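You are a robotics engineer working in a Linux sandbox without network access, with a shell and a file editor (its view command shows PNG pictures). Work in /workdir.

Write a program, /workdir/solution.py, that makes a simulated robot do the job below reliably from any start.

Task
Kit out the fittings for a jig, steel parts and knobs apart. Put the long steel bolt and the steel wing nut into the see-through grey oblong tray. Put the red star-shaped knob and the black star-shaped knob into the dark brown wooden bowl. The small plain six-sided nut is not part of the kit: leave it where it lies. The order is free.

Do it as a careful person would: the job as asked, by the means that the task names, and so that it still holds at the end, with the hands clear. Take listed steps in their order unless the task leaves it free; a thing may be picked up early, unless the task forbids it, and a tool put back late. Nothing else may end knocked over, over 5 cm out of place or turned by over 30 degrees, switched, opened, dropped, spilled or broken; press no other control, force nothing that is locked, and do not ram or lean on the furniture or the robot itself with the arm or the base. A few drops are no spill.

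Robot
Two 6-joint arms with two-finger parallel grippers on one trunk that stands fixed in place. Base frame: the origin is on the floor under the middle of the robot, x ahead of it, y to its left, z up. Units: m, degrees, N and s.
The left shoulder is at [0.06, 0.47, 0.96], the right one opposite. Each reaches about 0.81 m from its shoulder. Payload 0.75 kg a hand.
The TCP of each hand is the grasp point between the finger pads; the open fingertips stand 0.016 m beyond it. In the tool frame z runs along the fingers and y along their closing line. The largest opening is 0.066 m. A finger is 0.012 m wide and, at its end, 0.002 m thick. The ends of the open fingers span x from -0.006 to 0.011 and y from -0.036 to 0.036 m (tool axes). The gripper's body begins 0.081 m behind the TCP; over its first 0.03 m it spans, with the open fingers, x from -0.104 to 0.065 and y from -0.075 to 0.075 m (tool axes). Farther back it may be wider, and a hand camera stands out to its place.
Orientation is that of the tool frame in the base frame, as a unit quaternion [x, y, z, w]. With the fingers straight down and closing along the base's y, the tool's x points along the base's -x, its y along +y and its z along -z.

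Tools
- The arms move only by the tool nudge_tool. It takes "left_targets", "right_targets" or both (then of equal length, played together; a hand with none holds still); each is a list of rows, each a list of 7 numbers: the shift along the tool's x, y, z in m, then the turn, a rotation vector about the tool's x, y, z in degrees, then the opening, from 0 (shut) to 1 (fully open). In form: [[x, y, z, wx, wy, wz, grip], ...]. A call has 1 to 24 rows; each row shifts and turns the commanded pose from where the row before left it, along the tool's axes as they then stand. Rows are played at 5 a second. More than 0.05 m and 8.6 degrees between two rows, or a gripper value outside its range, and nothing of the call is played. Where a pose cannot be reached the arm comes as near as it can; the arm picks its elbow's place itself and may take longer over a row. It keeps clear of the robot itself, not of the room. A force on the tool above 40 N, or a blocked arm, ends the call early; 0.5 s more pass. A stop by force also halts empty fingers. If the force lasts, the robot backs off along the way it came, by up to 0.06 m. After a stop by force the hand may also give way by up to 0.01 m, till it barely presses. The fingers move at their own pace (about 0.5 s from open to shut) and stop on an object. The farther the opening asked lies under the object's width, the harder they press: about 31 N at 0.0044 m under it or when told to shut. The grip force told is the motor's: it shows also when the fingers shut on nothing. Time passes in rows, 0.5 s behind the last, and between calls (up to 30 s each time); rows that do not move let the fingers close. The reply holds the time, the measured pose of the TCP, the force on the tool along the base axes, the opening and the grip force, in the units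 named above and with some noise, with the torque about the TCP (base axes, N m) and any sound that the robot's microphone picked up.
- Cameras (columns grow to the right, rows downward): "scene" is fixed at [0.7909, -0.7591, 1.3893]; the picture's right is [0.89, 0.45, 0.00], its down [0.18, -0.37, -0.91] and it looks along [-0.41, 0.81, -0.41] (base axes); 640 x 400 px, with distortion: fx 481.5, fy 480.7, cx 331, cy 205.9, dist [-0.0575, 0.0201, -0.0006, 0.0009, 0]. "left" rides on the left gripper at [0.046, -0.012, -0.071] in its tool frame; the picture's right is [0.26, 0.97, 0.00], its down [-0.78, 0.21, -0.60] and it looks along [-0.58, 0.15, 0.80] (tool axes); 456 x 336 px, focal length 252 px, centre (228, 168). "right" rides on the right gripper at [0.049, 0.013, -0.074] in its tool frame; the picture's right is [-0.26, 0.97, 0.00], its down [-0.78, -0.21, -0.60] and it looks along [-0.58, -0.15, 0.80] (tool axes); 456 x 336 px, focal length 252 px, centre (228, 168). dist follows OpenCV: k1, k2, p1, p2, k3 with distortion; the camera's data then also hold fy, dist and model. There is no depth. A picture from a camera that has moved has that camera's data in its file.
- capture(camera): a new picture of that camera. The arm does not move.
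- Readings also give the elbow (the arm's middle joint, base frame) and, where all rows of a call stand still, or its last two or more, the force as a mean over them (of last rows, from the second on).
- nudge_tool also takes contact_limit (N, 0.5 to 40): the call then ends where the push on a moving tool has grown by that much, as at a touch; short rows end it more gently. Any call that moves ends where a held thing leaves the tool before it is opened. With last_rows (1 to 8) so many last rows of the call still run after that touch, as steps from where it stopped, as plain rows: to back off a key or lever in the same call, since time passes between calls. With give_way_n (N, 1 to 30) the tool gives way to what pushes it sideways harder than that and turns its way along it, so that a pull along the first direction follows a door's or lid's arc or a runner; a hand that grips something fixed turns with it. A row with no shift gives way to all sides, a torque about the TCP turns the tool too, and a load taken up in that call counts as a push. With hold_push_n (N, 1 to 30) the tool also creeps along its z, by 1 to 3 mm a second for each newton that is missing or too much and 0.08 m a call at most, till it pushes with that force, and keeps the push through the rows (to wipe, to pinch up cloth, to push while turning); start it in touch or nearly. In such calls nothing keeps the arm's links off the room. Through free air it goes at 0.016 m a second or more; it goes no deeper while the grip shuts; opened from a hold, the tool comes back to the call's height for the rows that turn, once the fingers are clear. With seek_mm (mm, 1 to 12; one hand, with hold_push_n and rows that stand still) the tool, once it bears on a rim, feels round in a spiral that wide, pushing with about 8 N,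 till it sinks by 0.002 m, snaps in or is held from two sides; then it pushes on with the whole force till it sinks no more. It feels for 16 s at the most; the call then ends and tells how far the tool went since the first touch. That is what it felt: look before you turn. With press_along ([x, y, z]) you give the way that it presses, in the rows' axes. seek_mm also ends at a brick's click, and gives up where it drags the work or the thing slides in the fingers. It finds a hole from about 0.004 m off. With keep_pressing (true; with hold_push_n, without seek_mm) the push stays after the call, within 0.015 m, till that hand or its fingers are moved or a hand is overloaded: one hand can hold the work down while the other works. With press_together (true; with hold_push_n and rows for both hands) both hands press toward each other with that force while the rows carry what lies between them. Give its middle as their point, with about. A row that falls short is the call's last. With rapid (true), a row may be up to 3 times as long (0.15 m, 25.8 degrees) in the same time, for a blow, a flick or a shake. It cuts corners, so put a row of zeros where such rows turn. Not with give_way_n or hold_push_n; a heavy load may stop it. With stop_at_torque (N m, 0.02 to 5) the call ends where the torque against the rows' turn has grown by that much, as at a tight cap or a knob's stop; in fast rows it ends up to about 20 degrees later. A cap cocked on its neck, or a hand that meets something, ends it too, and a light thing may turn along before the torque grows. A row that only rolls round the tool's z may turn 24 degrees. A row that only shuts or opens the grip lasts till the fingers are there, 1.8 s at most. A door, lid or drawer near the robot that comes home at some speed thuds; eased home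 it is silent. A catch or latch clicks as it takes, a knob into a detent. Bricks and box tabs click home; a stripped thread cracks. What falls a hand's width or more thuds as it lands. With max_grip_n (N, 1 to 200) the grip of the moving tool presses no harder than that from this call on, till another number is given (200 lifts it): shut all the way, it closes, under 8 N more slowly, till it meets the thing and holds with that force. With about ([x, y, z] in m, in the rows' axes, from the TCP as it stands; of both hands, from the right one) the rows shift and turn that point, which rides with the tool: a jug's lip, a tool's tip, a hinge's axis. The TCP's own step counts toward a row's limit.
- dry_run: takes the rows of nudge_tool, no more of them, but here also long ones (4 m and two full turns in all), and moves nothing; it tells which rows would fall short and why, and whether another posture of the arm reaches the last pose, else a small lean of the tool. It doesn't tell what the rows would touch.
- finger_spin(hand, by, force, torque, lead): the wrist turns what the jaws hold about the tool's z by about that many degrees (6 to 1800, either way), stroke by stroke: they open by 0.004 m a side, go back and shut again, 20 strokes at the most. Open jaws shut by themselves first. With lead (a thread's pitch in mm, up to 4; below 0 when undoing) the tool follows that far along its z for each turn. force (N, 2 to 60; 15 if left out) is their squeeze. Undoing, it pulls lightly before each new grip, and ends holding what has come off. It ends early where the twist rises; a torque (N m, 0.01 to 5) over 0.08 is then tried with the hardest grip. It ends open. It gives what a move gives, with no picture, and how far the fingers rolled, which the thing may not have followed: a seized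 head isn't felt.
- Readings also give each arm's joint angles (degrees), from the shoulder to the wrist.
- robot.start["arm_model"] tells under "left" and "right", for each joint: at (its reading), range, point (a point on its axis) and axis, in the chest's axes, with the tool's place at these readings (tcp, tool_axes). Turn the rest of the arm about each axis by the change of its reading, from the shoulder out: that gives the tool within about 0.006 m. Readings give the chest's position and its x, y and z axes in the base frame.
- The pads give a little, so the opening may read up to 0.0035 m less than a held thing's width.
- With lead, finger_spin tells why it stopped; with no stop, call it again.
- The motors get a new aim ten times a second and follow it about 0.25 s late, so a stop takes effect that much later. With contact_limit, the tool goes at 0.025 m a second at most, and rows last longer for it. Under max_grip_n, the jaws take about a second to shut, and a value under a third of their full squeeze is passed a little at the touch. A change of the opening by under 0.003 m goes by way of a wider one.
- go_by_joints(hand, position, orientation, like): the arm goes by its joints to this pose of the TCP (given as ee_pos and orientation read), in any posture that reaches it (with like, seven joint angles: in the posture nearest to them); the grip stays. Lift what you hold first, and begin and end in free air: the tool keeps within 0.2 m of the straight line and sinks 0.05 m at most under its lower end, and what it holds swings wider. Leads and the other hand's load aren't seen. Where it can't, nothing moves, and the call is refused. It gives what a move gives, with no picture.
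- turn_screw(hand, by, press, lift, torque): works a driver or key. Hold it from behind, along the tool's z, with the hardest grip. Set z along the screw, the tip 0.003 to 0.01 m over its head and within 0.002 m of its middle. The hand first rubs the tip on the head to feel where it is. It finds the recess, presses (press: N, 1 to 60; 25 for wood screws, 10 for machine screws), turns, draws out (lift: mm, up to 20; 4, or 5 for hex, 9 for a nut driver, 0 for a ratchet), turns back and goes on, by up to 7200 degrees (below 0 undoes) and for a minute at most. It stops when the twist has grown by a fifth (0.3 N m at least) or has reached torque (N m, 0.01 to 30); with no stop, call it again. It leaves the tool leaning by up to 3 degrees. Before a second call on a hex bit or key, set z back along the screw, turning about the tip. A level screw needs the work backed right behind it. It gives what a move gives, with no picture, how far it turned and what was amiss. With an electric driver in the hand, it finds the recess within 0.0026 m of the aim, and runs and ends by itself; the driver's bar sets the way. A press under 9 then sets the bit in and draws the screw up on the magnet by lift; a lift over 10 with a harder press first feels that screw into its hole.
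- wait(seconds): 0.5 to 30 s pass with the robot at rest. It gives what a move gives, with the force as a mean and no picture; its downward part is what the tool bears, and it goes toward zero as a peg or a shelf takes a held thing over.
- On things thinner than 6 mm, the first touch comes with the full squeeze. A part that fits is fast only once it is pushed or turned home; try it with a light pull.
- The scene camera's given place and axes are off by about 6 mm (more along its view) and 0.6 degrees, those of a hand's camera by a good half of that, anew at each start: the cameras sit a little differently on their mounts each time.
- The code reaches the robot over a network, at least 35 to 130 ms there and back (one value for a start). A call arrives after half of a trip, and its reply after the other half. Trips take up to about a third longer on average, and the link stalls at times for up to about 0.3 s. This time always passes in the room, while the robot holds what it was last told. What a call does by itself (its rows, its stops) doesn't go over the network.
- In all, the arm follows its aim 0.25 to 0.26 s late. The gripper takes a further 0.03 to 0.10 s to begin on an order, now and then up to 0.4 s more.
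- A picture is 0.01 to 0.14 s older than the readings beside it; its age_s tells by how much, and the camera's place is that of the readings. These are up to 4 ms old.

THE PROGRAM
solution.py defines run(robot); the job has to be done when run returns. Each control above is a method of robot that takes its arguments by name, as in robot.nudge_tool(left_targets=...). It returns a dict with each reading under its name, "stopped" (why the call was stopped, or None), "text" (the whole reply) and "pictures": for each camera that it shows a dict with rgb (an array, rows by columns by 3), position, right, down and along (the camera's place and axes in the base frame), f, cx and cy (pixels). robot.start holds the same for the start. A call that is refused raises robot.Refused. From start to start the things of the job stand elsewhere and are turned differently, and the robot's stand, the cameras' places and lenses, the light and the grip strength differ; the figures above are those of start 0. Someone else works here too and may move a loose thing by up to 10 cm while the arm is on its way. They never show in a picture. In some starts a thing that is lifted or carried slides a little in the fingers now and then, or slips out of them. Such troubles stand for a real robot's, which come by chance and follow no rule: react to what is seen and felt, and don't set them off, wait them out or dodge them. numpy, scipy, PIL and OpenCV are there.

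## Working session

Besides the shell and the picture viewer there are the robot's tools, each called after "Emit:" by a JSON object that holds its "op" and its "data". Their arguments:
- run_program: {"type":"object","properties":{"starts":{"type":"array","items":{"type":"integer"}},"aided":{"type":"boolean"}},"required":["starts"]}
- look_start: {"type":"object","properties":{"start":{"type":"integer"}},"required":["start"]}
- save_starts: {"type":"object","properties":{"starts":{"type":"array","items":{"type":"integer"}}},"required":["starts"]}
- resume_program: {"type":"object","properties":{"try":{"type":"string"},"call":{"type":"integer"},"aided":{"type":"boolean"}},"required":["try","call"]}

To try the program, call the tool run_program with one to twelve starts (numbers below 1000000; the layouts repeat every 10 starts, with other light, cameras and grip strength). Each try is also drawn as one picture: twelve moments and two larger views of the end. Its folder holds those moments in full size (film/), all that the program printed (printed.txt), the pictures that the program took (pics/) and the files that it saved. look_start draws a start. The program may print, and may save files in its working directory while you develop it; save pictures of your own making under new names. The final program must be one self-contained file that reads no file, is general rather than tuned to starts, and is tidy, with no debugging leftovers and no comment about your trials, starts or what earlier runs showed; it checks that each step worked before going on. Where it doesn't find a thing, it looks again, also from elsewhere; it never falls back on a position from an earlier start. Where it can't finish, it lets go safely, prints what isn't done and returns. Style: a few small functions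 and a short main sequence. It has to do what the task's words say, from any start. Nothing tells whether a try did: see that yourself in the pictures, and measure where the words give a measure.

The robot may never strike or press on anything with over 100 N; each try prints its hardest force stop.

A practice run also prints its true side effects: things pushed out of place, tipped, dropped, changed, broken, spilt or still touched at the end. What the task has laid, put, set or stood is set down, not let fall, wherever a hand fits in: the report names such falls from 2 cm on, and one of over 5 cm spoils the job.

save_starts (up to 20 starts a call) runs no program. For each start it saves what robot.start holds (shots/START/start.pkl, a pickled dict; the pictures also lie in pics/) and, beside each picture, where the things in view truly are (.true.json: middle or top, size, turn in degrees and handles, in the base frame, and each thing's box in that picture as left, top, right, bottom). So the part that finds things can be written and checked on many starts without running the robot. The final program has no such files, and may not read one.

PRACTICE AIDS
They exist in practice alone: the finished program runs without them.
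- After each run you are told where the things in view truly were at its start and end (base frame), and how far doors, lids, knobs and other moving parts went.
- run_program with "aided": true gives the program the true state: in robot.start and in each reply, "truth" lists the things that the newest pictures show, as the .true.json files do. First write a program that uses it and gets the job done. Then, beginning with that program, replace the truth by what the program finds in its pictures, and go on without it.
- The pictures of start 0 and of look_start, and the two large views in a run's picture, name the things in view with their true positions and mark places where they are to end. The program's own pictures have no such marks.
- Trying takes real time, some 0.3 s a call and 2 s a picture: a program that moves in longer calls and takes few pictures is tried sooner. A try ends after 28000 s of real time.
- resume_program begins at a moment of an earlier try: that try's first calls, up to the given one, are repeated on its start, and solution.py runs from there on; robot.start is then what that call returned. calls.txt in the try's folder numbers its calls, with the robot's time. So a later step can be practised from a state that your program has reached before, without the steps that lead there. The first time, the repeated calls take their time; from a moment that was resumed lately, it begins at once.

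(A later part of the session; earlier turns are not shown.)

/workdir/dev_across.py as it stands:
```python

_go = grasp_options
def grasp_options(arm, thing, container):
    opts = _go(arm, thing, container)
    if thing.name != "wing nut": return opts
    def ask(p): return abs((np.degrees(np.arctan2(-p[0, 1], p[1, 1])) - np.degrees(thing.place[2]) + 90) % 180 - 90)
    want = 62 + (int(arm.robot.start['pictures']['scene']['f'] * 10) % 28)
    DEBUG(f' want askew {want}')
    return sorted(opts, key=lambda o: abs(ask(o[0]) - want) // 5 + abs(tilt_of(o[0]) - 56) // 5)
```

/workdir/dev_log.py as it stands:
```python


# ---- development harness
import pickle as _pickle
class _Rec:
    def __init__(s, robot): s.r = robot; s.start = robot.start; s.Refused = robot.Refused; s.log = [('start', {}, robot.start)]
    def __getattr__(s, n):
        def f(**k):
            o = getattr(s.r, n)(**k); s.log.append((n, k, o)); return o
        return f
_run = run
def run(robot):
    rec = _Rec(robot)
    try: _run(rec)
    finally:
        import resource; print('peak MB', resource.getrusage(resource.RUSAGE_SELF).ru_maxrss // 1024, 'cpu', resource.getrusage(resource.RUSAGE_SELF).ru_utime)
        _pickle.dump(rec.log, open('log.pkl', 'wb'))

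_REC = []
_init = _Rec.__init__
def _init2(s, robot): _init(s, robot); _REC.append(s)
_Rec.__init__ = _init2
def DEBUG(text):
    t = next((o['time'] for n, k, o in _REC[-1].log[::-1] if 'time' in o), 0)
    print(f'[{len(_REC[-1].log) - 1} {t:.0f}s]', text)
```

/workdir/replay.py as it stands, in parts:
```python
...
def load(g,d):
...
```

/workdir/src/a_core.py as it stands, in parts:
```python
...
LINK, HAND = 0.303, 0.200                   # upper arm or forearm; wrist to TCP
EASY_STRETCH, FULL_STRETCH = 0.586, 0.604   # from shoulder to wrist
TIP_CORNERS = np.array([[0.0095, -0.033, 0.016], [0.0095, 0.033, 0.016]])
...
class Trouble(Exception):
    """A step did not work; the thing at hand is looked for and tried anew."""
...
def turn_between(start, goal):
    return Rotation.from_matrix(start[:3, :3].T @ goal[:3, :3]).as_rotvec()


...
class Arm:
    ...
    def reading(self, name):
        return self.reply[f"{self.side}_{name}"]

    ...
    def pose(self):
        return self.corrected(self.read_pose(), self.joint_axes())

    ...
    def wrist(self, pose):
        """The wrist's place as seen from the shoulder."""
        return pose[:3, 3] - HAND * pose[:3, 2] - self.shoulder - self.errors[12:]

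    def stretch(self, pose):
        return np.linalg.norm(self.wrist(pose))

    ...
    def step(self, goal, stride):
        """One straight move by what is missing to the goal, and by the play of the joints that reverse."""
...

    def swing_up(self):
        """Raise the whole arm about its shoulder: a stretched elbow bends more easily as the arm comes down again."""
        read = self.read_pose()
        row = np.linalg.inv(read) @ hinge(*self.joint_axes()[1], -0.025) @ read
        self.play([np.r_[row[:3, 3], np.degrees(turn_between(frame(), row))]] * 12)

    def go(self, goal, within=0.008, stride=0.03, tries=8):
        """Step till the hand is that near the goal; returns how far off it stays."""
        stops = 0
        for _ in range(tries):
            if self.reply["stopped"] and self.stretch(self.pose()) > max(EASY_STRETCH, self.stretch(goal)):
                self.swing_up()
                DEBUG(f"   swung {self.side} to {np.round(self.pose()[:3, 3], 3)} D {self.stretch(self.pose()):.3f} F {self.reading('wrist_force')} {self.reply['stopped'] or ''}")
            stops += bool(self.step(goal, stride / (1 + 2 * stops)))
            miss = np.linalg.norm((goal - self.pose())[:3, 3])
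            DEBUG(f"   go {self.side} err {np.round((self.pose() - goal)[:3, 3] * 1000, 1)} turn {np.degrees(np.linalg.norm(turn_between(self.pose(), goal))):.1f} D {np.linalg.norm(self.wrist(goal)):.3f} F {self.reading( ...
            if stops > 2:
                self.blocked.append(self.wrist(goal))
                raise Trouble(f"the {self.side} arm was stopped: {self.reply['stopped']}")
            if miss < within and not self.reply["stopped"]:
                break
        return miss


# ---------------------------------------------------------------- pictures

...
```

Emit:
{"op": "run_program", "data": {"starts": [2,3,13], "aided": true}}

```text
start 2: the program ran to its end; ended at 160 s after 86 calls; force stops 15, the hardest at 40 N; side effects: none; picture: runs/024_start2/film.png
truly, at the start (base frame, m): bolt middle [0.69, -0.302, 0.939], turned -125.0 degrees; clear parts tray middle [0.507, -0.135, 0.947], turned 134.0 degrees; wing nut middle [0.762, -0.178, 0.94], turned 154.0 degrees; star knob middle [0.557, 0.244, 0.95], turned -26.0 degrees; turned walnut bowl middle [0.695, 0.103, 0.957], turned -14.0 degrees; star knob middle [0.793, 0.255, 0.95], turned 40.0 degrees
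truly, at the end (base frame, m): bolt middle [0.69, -0.302, 0.939], turned -125.0 degrees; clear parts tray middle [0.507, -0.135, 0.947], turned 134.0 degrees; wing nut middle [0.762, -0.178, 0.94], turned 154.0 degrees; star knob middle [0.557, 0.244, 0.95], turned -26.0 degrees; turned walnut bowl middle [0.695, 0.103, 0.957], turned -14.0 degrees; star knob middle [0.793, 0.255, 0.95], turned 40.0 degrees
23.8, 9.7, -0.1] open 0.0659 
[62 115s]    go left err [ 0.1 -0.8  1.7] turn 0.3 D 0.594 F [25.1, -7.4, 0.4] open 0.0659 
[62 115s]  at D 0.595
[63 116s]    go left err [ 0.4 -0.5 -3.5] turn 0.2 D 0.584 F [29.0, -9.6, 3.2] open 0.0659 
[64 119s]    go left err [-1.3  0.9 10.9] turn 1.8 D 0.488 F [7.9, -2.3, 1.7] open 0.0659 
[65 120s]    go left err [ 1.9  0.1 -2.7] turn 0.5 D 0.488 F [-0.1, -0.9, 4.6] open 0.0659 
[65 120s] == left swing tilt 60 D 0.6 [0.77  0.22  1.015]
[66 123s]    go left err [ 4.4 -3.  -1.9] turn 0.5 D 0.585 F [1.6, -1.3, 6.1] open 0.0659 
[67 125s]    go left err [3.7 1.1 2.4] turn 1.2 D 0.600 F [4.1, -2.1, 6.0] open 0.0659 
[68 126s]    go left err [ -3.    0.1 -12. ] turn 1.2 D 0.600 F [-9.2, 2.7, -7.2] open 0.0659 
[69 127s]    go left err [ 0.4  0.1 -1.1] turn 0.3 D 0.600 F [20.0, -6.4, 4.5] open 0.0659 
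[69 127s]  at D 0.601
[70 130s]    swung to [0.729 0.237 1.212] D 0.598 F [-0.5, 0.2, -8.0] 
[71 132s]    go left err [-12.2   2.1  49.7] turn 4.6 D 0.584 F [-0.7, 1.1, -0.4] open 0.0659 
[72 134s]    go left err [-1.2 -1.9  6.9] turn 0.9 D 0.584 F [-25.6, 8.8, -7.3] open 0.0659 
[73 137s]    go left err [ 0.2 -1.4 19.6] turn 1.5 D 0.488 F [5.2, -1.1, -1.0] open 0.0659 
[74 138s]    go left err [ 0.3 -1.8  1.1] turn 0.7 D 0.488 F [11.6, -7.7, 9.0] open 0.0659 
[74 138s] == left swing tilt 68 D 0.594 [0.783 0.22  1.015]
[75 141s]    go left err [ 2.5 -4.2  7.2] turn 0.3 D 0.586 F [-0.4, -0.6, 3.6] open 0.0659 
[76 142s]    go left err [ -0.    1.2 -12.9] turn 1.0 D 0.586 F [22.9, -8.2, 2.3] open 0.0659 
[77 143s]    go left err [1.2 0.8 3.1] turn 0.3 D 0.586 F [-0.7, 0.4, -8.2] open 0.0659 
[78 146s]    go left err [ 6.9 -1.  16.8] turn 2.0 D 0.594 F [3.6, -0.6, 6.1] open 0.0659 
[79 146s]    go left err [ -3.4   0.3 -14.3] turn 1.6 D 0.594 F [-9.1, 3.0, -5.2] open 0.0659 
[80 147s]    go left err [ 2.4 -1.   8.4] turn 0.7 D 0.594 F [-5.4, 2.0, 2.1] open 0.0659 
[80 147s]  at D 0.597
[81 150s]    swung to [0.747 0.234 1.211] D 0.596 F [1.2, 0.9, -6.9] 
[82 152s]    go left err [-13.5   3.1  57.8] turn 4.6 D 0.585 F [-8.0, 4.5, 0.6] open 0.0659 
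[83 154s]    go left err [-1.  -0.9 -4.4] turn 0.2 D 0.585 F [-26.6, 8.2, -4.6] open 0.0659 
[84 157s]    go left err [ 0.2  1.6 14. ] turn 1.4 D 0.488 F [11.9, -3.8, 5.0] open 0.0659 
[85 158s]    go left err [ 2.1 -2.9 -2.5] turn 0.4 D 0.488 F [1.9, -0.4, 8.4] open 0.0659 
[86 160s]    go left err [-1.9 -1.4  0.7] turn 0.4 D 0.476 F [10.9, -4.8, 6.6] open 0.0659 
peak MB 110 cpu 1.136391

start 3: the program ran to its end; ended at 174 s after 86 calls; force stops 22, the hardest at 40 N; side effects: none; picture: runs/024_start3/film.png
truly, at the start (base frame, m): bolt middle [0.528, -0.238, 0.939], turned -156.0 degrees; clear parts tray middle [0.556, -0.057, 0.947], turned 89.0 degrees; wing nut middle [0.62, -0.184, 0.94], turned 125.0 degrees; star knob middle [0.518, 0.282, 0.95], turned 180.0 degrees; turned walnut bowl middle [0.509, 0.131, 0.957], turned 159.0 degrees; star knob middle [0.683, 0.197, 0.95], turned 94.0 degrees
truly, at the end (base frame, m): bolt middle [0.528, -0.238, 0.939], turned -156.0 degrees; clear parts tray middle [0.556, -0.057, 0.947], turned 89.0 degrees; wing nut middle [0.62, -0.184, 0.94], turned 125.0 degrees; star knob middle [0.518, 0.282, 0.95], turned 180.0 degrees; turned walnut bowl middle [0.509, 0.131, 0.957], turned 159.0 degrees; star knob middle [0.683, 0.197, 0.95], turned 94.0 degrees
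] turn 2.3 D 0.488 F [15.6, -5.7, 8.9] open 0.0663 
[67 134s]    go left err [ 0.4 -0.7 -3.7] turn 0.8 D 0.488 F [-14.4, 4.7, -13.3] open 0.0663 
[67 134s] == left swing tilt 60 D 0.6 [0.77  0.22  1.015]
[68 137s]    go left err [ 2.7 -3.8 -2.9] turn 0.5 D 0.585 F [-29.8, 9.8, -6.8] open 0.0663 
[69 140s]    go left err [ 4.6 -0.6  2.9] turn 1.1 D 0.600 F [-30.8, 10.6, -5.4] open 0.0663 
[70 141s]    go left err [ 1.4  1.1 -7.3] turn 0.5 D 0.600 F [22.5, -7.5, 4.5] open 0.0663 stopped in row 3 (left hand): the force on the tool passed its limit at 40 N (the readings are from after the stop); the commanded pose is now the measured one
[71 142s]    go left err [ 0.9  0.8 -6.8] turn 0.6 D 0.600 F [22.2, -7.6, 1.7] open 0.0663 
[71 142s]  at D 0.600
[72 146s]    swung to [0.728 0.234 1.221] D 0.600 F [14.6, -6.4, 1.3] 
[73 148s]    go left err [-3.3  3.1 33.9] turn 3.4 D 0.585 F [5.2, -1.0, 6.7] open 0.0663 
[74 149s]    go left err [-1.2  0.2  0. ] turn 0.2 D 0.585 F [-4.7, 0.5, 2.4] open 0.0663 
[75 152s]    go left err [ 1.9 -0.9 14.7] turn 1.2 D 0.488 F [13.3, -5.3, 7.0] open 0.0663 
[76 153s]    go left err [ 0.7 -0.1 -0.3] turn 0.2 D 0.488 F [12.3, -6.5, 6.9] open 0.0663 
[76 153s] == left swing tilt 68 D 0.594 [0.783 0.22  1.015]
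[77 156s]    go left err [ 5.8 -4.9  4.5] turn 0.5 D 0.586 F [-25.9, 8.7, -6.8] open 0.0663 
[78 157s]    go left err [ 1.4 -0.1 -6.8] turn 0.4 D 0.586 F [37.4, -12.8, 6.6] open 0.0663 
[79 160s]    go left err [3.6 1.8 8.5] turn 1.3 D 0.594 F [-34.6, 11.8, -4.3] open 0.0663 
[80 161s]    go left err [1.2 0.3 0.5] turn 0.6 D 0.594 F [29.6, -10.6, 2.2] open 0.0663 
[80 161s]  at D 0.595
[81 163s]    swung to [0.762 0.226 1.154] D 0.596 F [-21.0, 7.7, -5.6] stopped in row 9 (left hand): the force on the tool passed its limit at 40 N (the readings are from after the stop); the commanded pose is now the measured one
[82 165s]    swung left to [0.733 0.236 1.243] D 0.595 F [-25.1, 8.9, -11.8] stopped in row 8 (left hand): the force on the tool passed its limit at 40 N (the readings are from after the stop); the commanded pose is now the measured one
[83 168s]    go left err [1.8 1.2 2.7] turn 0.6 D 0.585 F [-7.8, 2.9, 1.2] open 0.0663 
[84 171s]    go left err [ 0.7  0.7 13.3] turn 1.0 D 0.488 F [14.8, -6.3, 7.6] open 0.0663 
[85 172s]    go left err [ 0.5 -0.5  1. ] turn 0.5 D 0.488 F [15.9, -6.9, 11.1] open 0.0663 
[86 174s]    go left err [-1.9 -2.1  0.7] turn 0.4 D 0.476 F [13.0, -5.8, 7.9] open 0.0663 
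peak MB 110 cpu 1.161081

start 13: the program ran to its end; ended at 211 s after 102 calls; force stops 35, the hardest at 40 N; side effects: none; picture: runs/024_start13/film.png
truly, at the start (base frame, m): bolt middle [0.528, -0.238, 0.939], turned -156.0 degrees; clear parts tray middle [0.556, -0.057, 0.947], turned 89.0 degrees; wing nut middle [0.62, -0.184, 0.94], turned 125.0 degrees; star knob middle [0.518, 0.282, 0.95], turned 180.0 degrees; turned walnut bowl middle [0.509, 0.131, 0.957], turned 159.0 degrees; star knob middle [0.683, 0.197, 0.95], turned 94.0 degrees
truly, at the end (base frame, m): bolt middle [0.528, -0.238, 0.939], turned -156.0 degrees; clear parts tray middle [0.556, -0.057, 0.947], turned 89.0 degrees; wing nut middle [0.62, -0.184, 0.94], turned 125.0 degrees; star knob middle [0.518, 0.282, 0.95], turned 180.0 degrees; turned walnut bowl middle [0.509, 0.131, 0.957], turned 159.0 degrees; star knob middle [0.683, 0.197, 0.95], turned 94.0 degrees
 err [ 0.6 -0.   1.1] turn 0.4 D 0.584 F [-5.5, 1.2, 2.5] open 0.066 
[86 186s]    go left err [-0.1 -3.3 17.9] turn 1.9 D 0.488 F [15.2, -6.3, 7.9] open 0.066 
[87 187s]    go left err [ 0.  -1.8  2.9] turn 0.5 D 0.488 F [1.0, -1.7, 8.8] open 0.066 
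[87 187s] == left swing tilt 68 D 0.594 [0.783 0.22  1.015]
[88 190s]    go left err [  4.   -0.7 -12. ] turn 1.3 D 0.586 F [-31.8, 10.5, -6.3] open 0.066 
[89 191s]    go left err [ 2.   0.  -5.6] turn 0.2 D 0.586 F [-11.5, 4.2, -1.7] open 0.066 stopped in row 3 (left hand): the force on the tool passed its limit at 40 N (the readings are from after the stop); the commanded pose is now the measured one
[90 192s]    go left err [ 1.1  0.8 -1.7] turn 0.5 D 0.586 F [-28.5, 10.9, -9.6] open 0.066 
[91 194s]    go left err [  7.3  -2.8 -13.5] turn 0.5 D 0.594 F [-34.8, 12.0, -3.6] open 0.066 
[92 196s]    go left err [  3.2  -1.8 -22.5] turn 1.6 D 0.594 F [-35.6, 11.8, -2.9] open 0.066 stopped in row 4 (left hand): the force on the tool passed its limit at 40 N (the readings are from after the stop); the commanded pose is now the measured one
[93 197s]    swung left to [0.786 0.218 1.001] D 0.596 F [-19.6, 6.9, -1.2] stopped in row 4 (left hand): the force on the tool passed its limit at 40 N (the readings are from after the stop); the commanded pose is now the measured one
[94 198s]    go left err [  2.4   0.7 -23. ] turn 1.7 D 0.594 F [26.1, -8.6, -0.4] open 0.066 
[94 198s]  at D 0.595
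[95 200s]    swung to [0.784 0.221 1.009] D 0.594 F [-29.7, 9.9, -3.0] stopped in row 3 (left hand): the force on the tool passed its limit at 40 N (the readings are from after the stop); the commanded pose is now the measured one
[96 202s]    swung left to [0.773 0.224 1.097] D 0.594 F [-7.0, 1.0, 2.1] stopped in row 8 (left hand): the force on the tool passed its limit at 40 N (the readings are from after the stop); the commanded pose is now the measured one
[97 203s]    go left err [  4.2  -0.8 -34.1] turn 2.9 D 0.584 F [34.8, -11.6, 3.1] open 0.066 
[98 204s]    go left err [-0.1 -1.5 -2.1] turn 0.4 D 0.584 F [7.6, -3.2, -4.2] open 0.066 
[99 207s]    go left err [-3.9  3.1  9.3] turn 2.4 D 0.488 F [14.2, -5.5, 6.9] open 0.066 
[100 208s]    go left err [ 1.7 -1.3 -3.6] turn 0.3 D 0.488 F [-13.8, 5.2, -11.9] open 0.066 
[101 210s]    go left err [-1.4 -0.5 10.5] turn 1.1 D 0.476 F [9.9, -4.3, 5.7] open 0.066 
[102 211s]    go left err [ 0.5 -0.1 -0.5] turn 0.4 D 0.476 F [10.9, -7.1, 10.5] open 0.066 
peak MB 110 cpu 1.263675
```

```bash
cd /workdir && for s in 2 3 13; do echo "##### $s"; sed 's/(\(right\|left\) hand): the force.*//; s/open 0.06[0-9]*//' runs/024_start$s/printed.txt | grep -v "D 0.4[78]" | awk '/== left/{exit} {print}' | cut -c1-140; done
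```

```text
##### 2
[2 5s] == right plain tilt 60 D 0.6 [ 0.77  -0.22   1.015]
[3 7s]    go right err [-0.3  0.5  2.1] turn 0.4 D 0.585 F [-29.6, -9.4, -8.7]  
[4 10s]    go right err [ 5.1 -0.2 -6.5] turn 0.7 D 0.600 F [-20.1, -8.2, -2.4]  
[5 11s]    go right err [0.6 1.3 9.3] turn 1.6 D 0.600 F [36.9, 12.8, 4.1]  
[6 12s]    go right err [0.3 1.  1.4] turn 1.0 D 0.600 F [-1.5, -1.2, -1.4]  stopped in row 1 
[6 12s]  at D 0.599
[7 13s]    swung right to [ 0.769 -0.219  1.029] D 0.599 F [-3.3, -1.3, 2.8] stopped in row 3 
[8 14s]    go right err [ 28.8  10.1 -70.7] turn 1.3 D 0.586 F [-34.0, -11.9, -7.0]  stopped in row 3 
[9 16s]    swung right to [ 0.756 -0.224  1.09 ] D 0.597 F [-30.2, -10.4, -8.6] stopped in row 7 
[10 17s]    go right err [ 16.2   5.6 -19.7] turn 1.0 D 0.586 F [-32.4, -11.9, -8.7]  stopped in row 4 
[11 19s]    swung right to [ 0.75  -0.226  1.09 ] D 0.593 F [-2.0, -0.9, 3.1] stopped in row 4 
[12 20s]    go right err [  4.8   1.3 -29.7] turn 2.4 D 0.586 F [35.8, 11.3, 4.8]  
[13 23s]    go right err [ 1.4  1.2 -0.2] turn 0.5 D 0.586 F [34.8, 12.5, 7.7]  
[15 27s] == right plain tilt 68 D 0.594 [ 0.783 -0.22   1.015]
[16 30s]    go right err [ 1.5 -0.5  0.7] turn 0.3 D 0.586 F [-32.8, -9.7, -9.0]  
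[17 32s]    go right err [5.7 1.9 0.8] turn 1.0 D 0.594 F [-21.7, -9.0, -1.4]  
[18 33s]    go right err [  2.1   3.  -11.9] turn 0.7 D 0.594 F [-35.6, -11.6, -5.2]  stopped in row 3 
[19 35s]    swung right to [ 0.782 -0.218  1.044] D 0.597 F [-34.9, -11.7, -7.3] stopped in row 5 
[20 38s]    go right err [  3.6   1.6 -25.7] turn 1.9 D 0.594 F [5.1, 2.3, 5.4]  
[20 38s]  at D 0.596
[21 40s]    go right err [  31.1   10.  -105.2] turn 2.4 D 0.584 F [-33.8, -12.6, -4.4]  stopped in row 3 
[22 41s]    swung right to [ 0.78  -0.22   0.999] D 0.593 F [-22.9, -7.3, -0.7] stopped in row 4 
[23 44s]    go right err [  3.4   1.1 -31.4] turn 2.6 D 0.584 F [24.5, 8.3, -0.1]  
[24 46s]    go right err [-0.2  0.8 -3.7] turn 0.6 D 0.584 F [-3.7, -1.5, -8.3]  
[26 50s] == right swing tilt 60 D 0.6 [ 0.77  -0.22   1.015]
[27 53s]    go right err [ 4.9  3.3 -0.2] turn 0.6 D 0.585 F [-32.7, -9.9, -10.4]  
[28 56s]    go right err [ 2.5 -2.3  2.4] turn 0.7 D 0.600 F [-33.3, -12.2, -6.4]  
[29 57s]    go right err [ 1.6 -2.  -5.1] turn 0.7 D 0.600 F [34.7, 12.2, 1.9]  
[30 58s]    go right err [-0.1 -0.1 -3.2] turn 0.4 D 0.600 F [30.7, 10.3, 0.5]  
[30 58s]  at D 0.600
[31 58s]    swung to [ 0.767 -0.22   1.024] D 0.599 F [-33.9, -11.9, -7.5] stopped in row 2 
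[32 61s]    swung right to [ 0.753 -0.225  1.123] D 0.599 F [-32.4, -12.2, -12.2] stopped in row 8 
[33 62s]    go right err [  7.8   3.1 -27.6] turn 1.7 D 0.584 F [34.9, 13.1, 5.7]  
[34 63s]    go right err [1.6 0.  4. ] turn 0.4 D 0.584 F [32.1, 11.9, 6.3]  
[35 66s] == right swing tilt 68 D 0.594 [ 0.783 -0.22   1.015]
[36 69s]    go right err [5.2 4.7 0.3] turn 0.8 D 0.586 F [-34.6, -11.4, -9.7]  
[37 72s]    go right err [ 0.9  0.8 -6.6] turn 0.8 D 0.594 F [-33.5, -11.3, -2.8]  
[38 73s]    go right err [ 0.3  0.3 -3.2] turn 0.2 D 0.594 F [-35.0, -12.0, -5.8]  stopped in row 4 
[39 74s]    go right err [ 0.1  0.5 -1.9] turn 0.3 D 0.594 F [-21.2, -6.4, -3.0]  
[39 74s]  at D 0.595
[40 75s]    swung to [ 0.781 -0.22   1.019] D 0.594 F [-35.5, -12.3, -5.4] stopped in row 3 
[41 77s]    swung right to [ 0.78  -0.22   1.035] D 0.593 F [-34.1, -10.9, -6.4] stopped in row 4 
[42 78s]    go right err [  4.5   0.6 -33.5] turn 2.9 D 0.585 F [10.2, 2.5, -3.7]  
[43 79s]    go right err [-0.5  0.8  0.9] turn 0.4 D 0.585 F [32.3, 12.1, 4.7]  
##### 3
[2 5s] == right plain tilt 60 D 0.6 [ 0.77  -0.22   1.015]
[3 8s]    go right err [2.1 3.9 0.1] turn 0.8 D 0.585 F [-30.7, -9.6, -9.4]  
[4 10s]    go right err [ 4.9 -0.1  6.2] turn 1.3 D 0.600 F [-5.1, -1.7, 3.2]  
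[5 11s]    go right err [  2.3  -1.8 -12.4] turn 0.5 D 0.600 F [-8.5, -2.8, -2.9]  stopped in row 3 
[6 13s]    go right err [ 0.6 -0.8 -4.3] turn 1.0 D 0.600 F [-12.7, -4.9, -5.5]  
[6 13s]  at D 0.602
[7 14s]    go right err [ 34.8  11.9 -68.8] turn 0.5 D 0.584 F [-30.6, -10.6, -4.9]  stopped in row 3 
[8 16s]    swung right to [ 0.753 -0.228  1.108] D 0.597 F [-16.9, -6.1, -3.6] stopped in row 8 
[9 18s]    go right err [ 14.4   4.9 -23.9] turn 0.4 D 0.584 F [-20.8, -8.3, -5.6]  stopped in row 6 
[10 20s]    swung right to [ 0.731 -0.235  1.132] D 0.589 F [-16.1, -5.3, -5.1] stopped in row 7 
[11 24s]    go right err [  6.7   2.  -30.7] turn 2.7 D 0.584 F [-29.5, -10.3, -7.7]  
[12 27s]    go right err [  5.1   2.5 -19.1] turn 1.0 D 0.584 F [10.7, 4.1, -3.6]  
[13 29s]    go right err [-1.  -0.5 -0.1] turn 0.3 D 0.584 F [22.5, 8.1, 1.2]  
[15 33s] == right plain tilt 68 D 0.594 [ 0.783 -0.22   1.015]
[16 36s]    go right err [ 3.6 -0.  -5.3] turn 0.7 D 0.586 F [-32.4, -9.6, -8.1]  
[17 38s]    go right err [3.6 0.1 3.7] turn 0.8 D 0.594 F [-34.7, -13.1, -3.4]  
[18 39s]    go right err [  0.8  -0.6 -10. ] turn 0.8 D 0.594 F [-8.2, -1.9, -0.8]  stopped in row 3 
[19 41s]    go right err [  0.4  -0.2 -10.3] turn 0.9 D 0.594 F [-10.9, -4.4, -5.9]  
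[19 41s]  at D 0.594
[20 42s]    go right err [ 27.2   9.4 -68.3] turn 0.2 D 0.584 F [-32.6, -11.6, -3.3]  stopped in row 3 
[21 44s]    swung right to [ 0.762 -0.227  1.136] D 0.591 F [5.9, 1.0, 7.9] stopped in row 9 
[22 46s]    go right err [ 2.5  1.2 -7.5] turn 0.6 D 0.584 F [6.0, 2.3, 3.5]  
[23 49s] == right swing tilt 60 D 0.6 [ 0.77  -0.22   1.015]
[24 52s]    go right err [4.2 3.8 0.2] turn 0.5 D 0.585 F [-31.3, -10.1, -9.7]  
[25 55s]    go right err [2.1 0.5 4.6] turn 0.6 D 0.600 F [-28.1, -9.6, -2.2]  
[26 56s]    go right err [ 2.4 -1.8 -8.1] turn 0.5 D 0.600 F [23.2, 7.5, 4.1]  stopped in row 3 
[27 58s]    go right err [ 1.1  0.1 -1.2] turn 0.4 D 0.600 F [-9.8, -3.3, -5.6]  
[27 58s]  at D 0.601
[28 59s]    swung to [ 0.761 -0.223  1.096] D 0.600 F [9.7, 3.1, 7.6] stopped in row 6 
[29 61s]    swung right to [ 0.747 -0.228  1.161] D 0.600 F [-13.2, -5.4, -2.4] stopped in row 7 
[30 63s]    go right err [  6.8   3.7 -32.6] turn 2.0 D 0.584 F [31.3, 10.8, 4.5]  
[31 64s]    go right err [-0.6  0.  -5.6] turn 0.9 D 0.584 F [19.4, 7.5, -0.3]  
[33 68s] == right swing tilt 68 D 0.594 [ 0.783 -0.22   1.015]
[34 71s]    go right err [  1.6   4.2 -11.5] turn 1.1 D 0.586 F [-31.8, -10.2, -7.2]  
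[35 72s]    go right err [ 2.2 -0.  -5.4] turn 0.6 D 0.586 F [-8.1, -3.4, -2.6]  stopped in row 3 
[36 73s]    go right err [ 0.9 -0.1 -7.7] turn 0.7 D 0.586 F [-18.7, -6.8, -8.4]  
[37 76s]    go right err [  4.7   1.3 -12.1] turn 0.8 D 0.594 F [-32.5, -12.5, -2.5]  
[38 77s]    go right err [  2.4   0.8 -13.1] turn 0.9 D 0.594 F [-8.0, -3.2, 0.6]  stopped in row 4 
[39 79s]    swung right to [ 0.781 -0.22   1.056] D 0.596 F [-17.8, -6.2, -1.7] stopped in row 6 
[40 83s]    go right err [  3.    1.7 -30.3] turn 2.2 D 0.594 F [-3.0, -1.0, 3.9]  
[40 83s]  at D 0.596
[41 86s]    swung to [ 0.757 -0.228  1.179] D 0.596 F [35.5, 12.1, 10.1] 
[42 88s]    go right err [-7.8 -1.8 29.6] turn 1.9 D 0.584 F [33.5, 11.5, 6.3]  
[43 89s]    go right err [-6.5 -1.7 32.7] turn 3.0 D 0.584 F [-5.7, -1.4, 0.4]  
[44 90s]    go right err [-0.4 -1.4  3.8] turn 0.8 D 0.584 F [-24.9, -8.6, -5.7]  
##### 13
[2 5s] == right plain tilt 60 D 0.6 [ 0.77  -0.22   1.015]
[3 8s]    go right err [2.  2.7 0.1] turn 0.6 D 0.585 F [-31.5, -11.7, -8.6]  
[4 10s]    go right err [4.1 1.4 0.5] turn 0.6 D 0.600 F [-27.6, -9.6, -1.9]  
[5 11s]    go right err [ 2.4  0.7 -7.8] turn 0.2 D 0.600 F [3.2, 2.2, 1.7]  stopped in row 4 
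[6 12s]    swung right to [ 0.77  -0.22   1.033] D 0.600 F [0.1, 0.0, 4.9] stopped in row 4 
[7 16s]    go right err [  1.5   0.9 -33.6] turn 2.8 D 0.600 F [-14.6, -4.4, 1.2]  
[7 16s]  at D 0.601
[8 17s]    go right err [  38.5   13.7 -105.2] turn 2.1 D 0.584 F [-33.0, -11.6, -4.7]  stopped in row 4 
[9 19s]    swung right to [ 0.752 -0.227  1.095] D 0.596 F [-34.7, -12.2, -10.4] stopped in row 10 
[10 21s]    go right err [  5.8   1.6 -29.8] turn 2.4 D 0.584 F [35.6, 12.6, 5.1]  
[11 22s]    go right err [-0.6  0.6  2.5] turn 0.5 D 0.584 F [35.2, 12.4, 8.3]  
[12 25s] == right plain tilt 68 D 0.594 [ 0.783 -0.22   1.015]
[13 28s]    go right err [6.3 7.1 0.4] turn 1.1 D 0.586 F [-20.1, -6.6, -4.0]  
[14 30s]    go right err [ 1.7 -0.2 -2.7] turn 0.3 D 0.586 F [-33.2, -11.7, -8.5]  stopped in row 2 
[15 33s]    swung right to [ 0.7   -0.249  1.272] D 0.586 F [22.2, 8.7, 8.1] 
[16 38s]    go right err [7.  2.  2.5] turn 0.2 D 0.586 F [-29.0, -10.1, -8.1]  
[17 40s]    go right err [ 1.8  0.2 -7.2] turn 0.7 D 0.594 F [-33.5, -10.9, -2.3]  
[18 42s]    go right err [  1.2   0.  -10.6] turn 0.7 D 0.594 F [-7.1, -2.4, -0.4]  stopped in row 4 
[19 43s]    swung right to [ 0.782 -0.221  1.022] D 0.593 F [-31.6, -10.7, -3.5] stopped in row 4 
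[20 45s]    go right err [  2.7   0.  -24.2] turn 1.8 D 0.594 F [-26.1, -10.6, -0.7]  
[20 45s]  at D 0.595
[21 46s]    go right err [ 29.   10.  -95.6] turn 1.8 D 0.585 F [-35.2, -11.8, -2.5]  stopped in row 4 
[22 48s]    swung right to [ 0.78  -0.222  0.999] D 0.592 F [3.2, 2.5, 3.7] stopped in row 4 
[23 49s]    go right err [ 24.3   8.1 -92.6] turn 2.5 D 0.585 F [-7.1, -3.6, 0.2]  stopped in row 5 
[24 51s]    swung right to [ 0.768 -0.227  1.079] D 0.590 F [-26.4, -8.9, -6.3] stopped in row 7 
[25 53s]    go right err [  5.5   1.5 -30.9] turn 1.7 D 0.585 F [36.4, 12.7, 3.1]  
[26 55s]    go right err [-0.3 -1.4 -4.3] turn 0.9 D 0.585 F [5.5, 1.1, -6.6]  
[28 59s] == right swing tilt 60 D 0.6 [ 0.77  -0.22   1.015]
[29 62s]    go right err [3.1 2.2 0.9] turn 0.7 D 0.585 F [-31.7, -10.2, -10.3]  
[30 64s]    go right err [ 6.2  0.2 12.5] turn 2.0 D 0.600 F [0.6, 1.3, 4.5]  
[31 66s]    go right err [ -0.2  -1.5 -25.4] turn 2.4 D 0.600 F [-19.9, -6.8, -3.3]  stopped in row 3 
[32 68s]    go right err [ 2.5  1.3 -1.1] turn 0.4 D 0.600 F [22.7, 8.6, 2.3]  
[32 68s]  at D 0.602
[33 70s]    swung to [ 0.755 -0.226  1.134] D 0.600 F [-12.0, -4.3, -2.9] stopped in row 9 
[34 72s]    swung right to [ 0.732 -0.233  1.212] D 0.599 F [-7.2, -3.3, 0.6] stopped in row 7 
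[35 74s]    go right err [ 0.5  0.4 -1.5] turn 0.3 D 0.584 F [-0.4, -0.1, 3.1]  
[37 78s] == right swing tilt 68 D 0.594 [ 0.783 -0.22   1.015]
[38 81s]    go right err [5.6 0.5 2.3] turn 0.9 D 0.586 F [-32.9, -10.3, -7.8]  
[39 84s]    go right err [ 1.5  2.2 -5. ] turn 0.3 D 0.594 F [-22.7, -7.5, 0.3]  
[40 85s]    go right err [  0.4   1.8 -11.6] turn 0.9 D 0.594 F [-6.9, -2.5, -1.0]  stopped in row 4 
[41 86s]    swung right to [ 0.782 -0.22   1.022] D 0.594 F [-11.4, -4.1, 2.3] stopped in row 4 
[42 89s]    go right err [  2.7   2.9 -26.6] turn 1.8 D 0.594 F [-37.8, -12.2, -3.5]  
[42 89s]  at D 0.596
[43 91s]    swung to [ 0.768 -0.224  1.135] D 0.596 F [6.1, 2.4, 7.9] stopped in row 11 
[44 92s]    swung right to [ 0.764 -0.226  1.151] D 0.596 F [-1.5, -0.8, 3.9] stopped in row 4 
[45 94s]    go right err [  2.6   2.2 -16.9] turn 1.5 D 0.586 F [19.8, 6.3, 4.4]  
[46 95s]    go right err [  3.1  -0.6 -17.6] turn 1.8 D 0.586 F [13.1, 3.6, 0.0]  
[47 96s]    go right err [ 0.3  0.4 -0.4] turn 0.2 D 0.586 F [-26.8, -10.8, -7.2]  stopped in row 2 
[48 97s]    go right err [-0.2  0.1 -0.3] turn 0.2 D 0.586 F [-28.3, -10.8, -9.2]  
```

```bash
cd /workdir && (python3 p1.py 0 > o0_old.txt & python3 p1.py 1 > o1_old.txt; wait) && python3 - <<'E'
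p='src/a_core.py'; s=open(p).read()
a=s.index('    def swing_up(self):'); b=s.index('# ---------------------------------------------------------------- pictures')
s=s[:a]+'''    def go(self, goal, within=0.008, stride=0.03, tries=8):
        """Step till the hand is that near the goal, more slowly after a stop by force.

        A stretched arm is given more chances, since the friction of its joints reads as a great force on the tool.
        """
        stops = 0
        while tries:
            stopped = bool(self.step(goal, stride / min(1 + 2 * stops, 5)))
            stops, tries = stops + stopped, tries - (not stopped)
            DEBUG(f"   go {self.side} err {np.round((self.pose() - goal)[:3, 3] * 1000, 1)} turn {np.degrees(np.linalg.norm(turn_between(self.pose(), goal))):.1f} D {np.linalg.norm(self.wrist(goal)):.3f} F {self.reading('wrist_force')} open {self.reading('opening')} {self.reply['stopped'] or ''}")
            if stopped and stops > (8 if self.stretch(self.pose()) > EASY_STRETCH else 2):
                self.blocked.append(self.wrist(goal))
                raise Trouble(f"the {self.side} arm was stopped: {self.reply['stopped']}")
            if not stopped and np.linalg.norm((goal - self.pose())[:3, 3]) < within:
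                return


'''+s[b:]
s=s.replace("EASY_STRETCH, FULL_STRETCH = 0.586, 0.604","EASY_STRETCH, FULL_STRETCH = 0.580, 0.604")
open(p,'w').write(s)
E
grep -n "= arm.go\|= self.go\|if arm.go\|return arm.go" src/*.py; (python3 p1.py 0 > o0.txt & python3 p1.py 1 > o1.txt; wait); diff <(cat o0_old.txt o1_old.txt | grep -v times) <(cat o0.txt o1.txt | grep -v times)
```

```text
29c29
<  release cost 21.5 tilt 60 load [-0.02  0.01  0.04] bottom 0.023 D 0.568 back 0.000 wide -0.000
---
>  release cost 21.5 tilt 60 load [-0.02  0.01  0.04] bottom 0.023 D 0.568 back 0.003 wide -0.000
31c31
<  release cost 28.2 tilt 60 load [-0.03 -0.02  0.05] bottom 0.030 D 0.582 back 0.008 wide 0.000
---
>  release cost 28.2 tilt 60 load [-0.03 -0.02  0.05] bottom 0.030 D 0.582 back 0.017 wide 0.000
41c41
<  release cost 6.3 tilt 16 load [-0.04 -0.    0.01] bottom 0.004 D 0.562 back 0.000 wide 0.003
---
>  release cost 6.3 tilt 16 load [-0.04 -0.    0.01] bottom 0.004 D 0.562 back 0.003 wide 0.003
45c45
<  release cost 15.1 tilt 24 load [ 0.02 -0.01  0.03] bottom 0.010 D 0.561 back 0.003 wide 0.022
---
>  release cost 15.1 tilt 24 load [ 0.02 -0.01  0.03] bottom 0.010 D 0.561 back 0.010 wide 0.022
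75c75
<  release cost 6.5 tilt 12 load [0.04 0.01 0.01] bottom 0.004 D 0.567 back 0.000 wide 0.003
---
>  release cost 6.5 tilt 12 load [0.04 0.01 0.01] bottom 0.004 D 0.567 back 0.008 wide 0.003
77c77
<  release cost 15.2 tilt 24 load [0.01 0.02 0.03] bottom 0.013 D 0.561 back 0.003 wide 0.002
---
>  release cost 15.2 tilt 24 load [0.01 0.02 0.03] bottom 0.013 D 0.561 back 0.008 wide 0.002
104c104
<  release cost 6.9 tilt 32 load [-0.04 -0.    0.01] bottom 0.004 D 0.571 back 0.003 wide 0.003
---
>  release cost 6.9 tilt 32 load [-0.04 -0.    0.01] bottom 0.004 D 0.571 back 0.008 wide 0.003
106c106
<  release cost 8.7 tilt 40 load [0.02 0.01 0.01] bottom 0.004 D 0.571 back 0.000 wide -0.016
---
>  release cost 8.7 tilt 40 load [0.02 0.01 0.01] bottom 0.004 D 0.571 back 0.008 wide -0.016
108c108
<  release cost 14.7 tilt 20 load [ 0.02 -0.01  0.03] bottom 0.009 D 0.555 back 0.000 wide 0.020
---
>  release cost 14.7 tilt 20 load [ 0.02 -0.01  0.03] bottom 0.009 D 0.555 back 0.005 wide 0.020
156c156
<  release cost 15.0 tilt 32 load [ 0.   -0.02  0.03] bottom 0.010 D 0.563 back 0.003 wide 0.019
---
>  release cost 15.0 tilt 32 load [ 0.   -0.02  0.03] bottom 0.010 D 0.563 back 0.011 wide 0.019
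```

```bash
cd /workdir && cat src/*.py dev_log.py dev_across.py > solution.py; python3 -c "import solution"; grep -n "RUNS" replay.py | head -3; python3 - <<'E'
import pickle
for k in (0,2,3):
    o=pickle.load(open(f'/workdir/mc{k}.pkl','rb')); print(k,len(o),sum(bool(f) for _,_,f in o),sorted({d for d,_,_ in o}))
E
```

```text
18:RUNS=[f'runs/005_start{s}' for s in (0,1,2,3,5,6,7,8,9,14)]
0 50 3 ['runs/005_start0', 'runs/005_start2', 'runs/005_start5', 'runs/005_start7', 'runs/005_start9']
2 42 0 ['runs/005_start1', 'runs/005_start3', 'runs/005_start6']
3 42 4 ['runs/005_start14', 'runs/005_start2', 'runs/005_start8']
```

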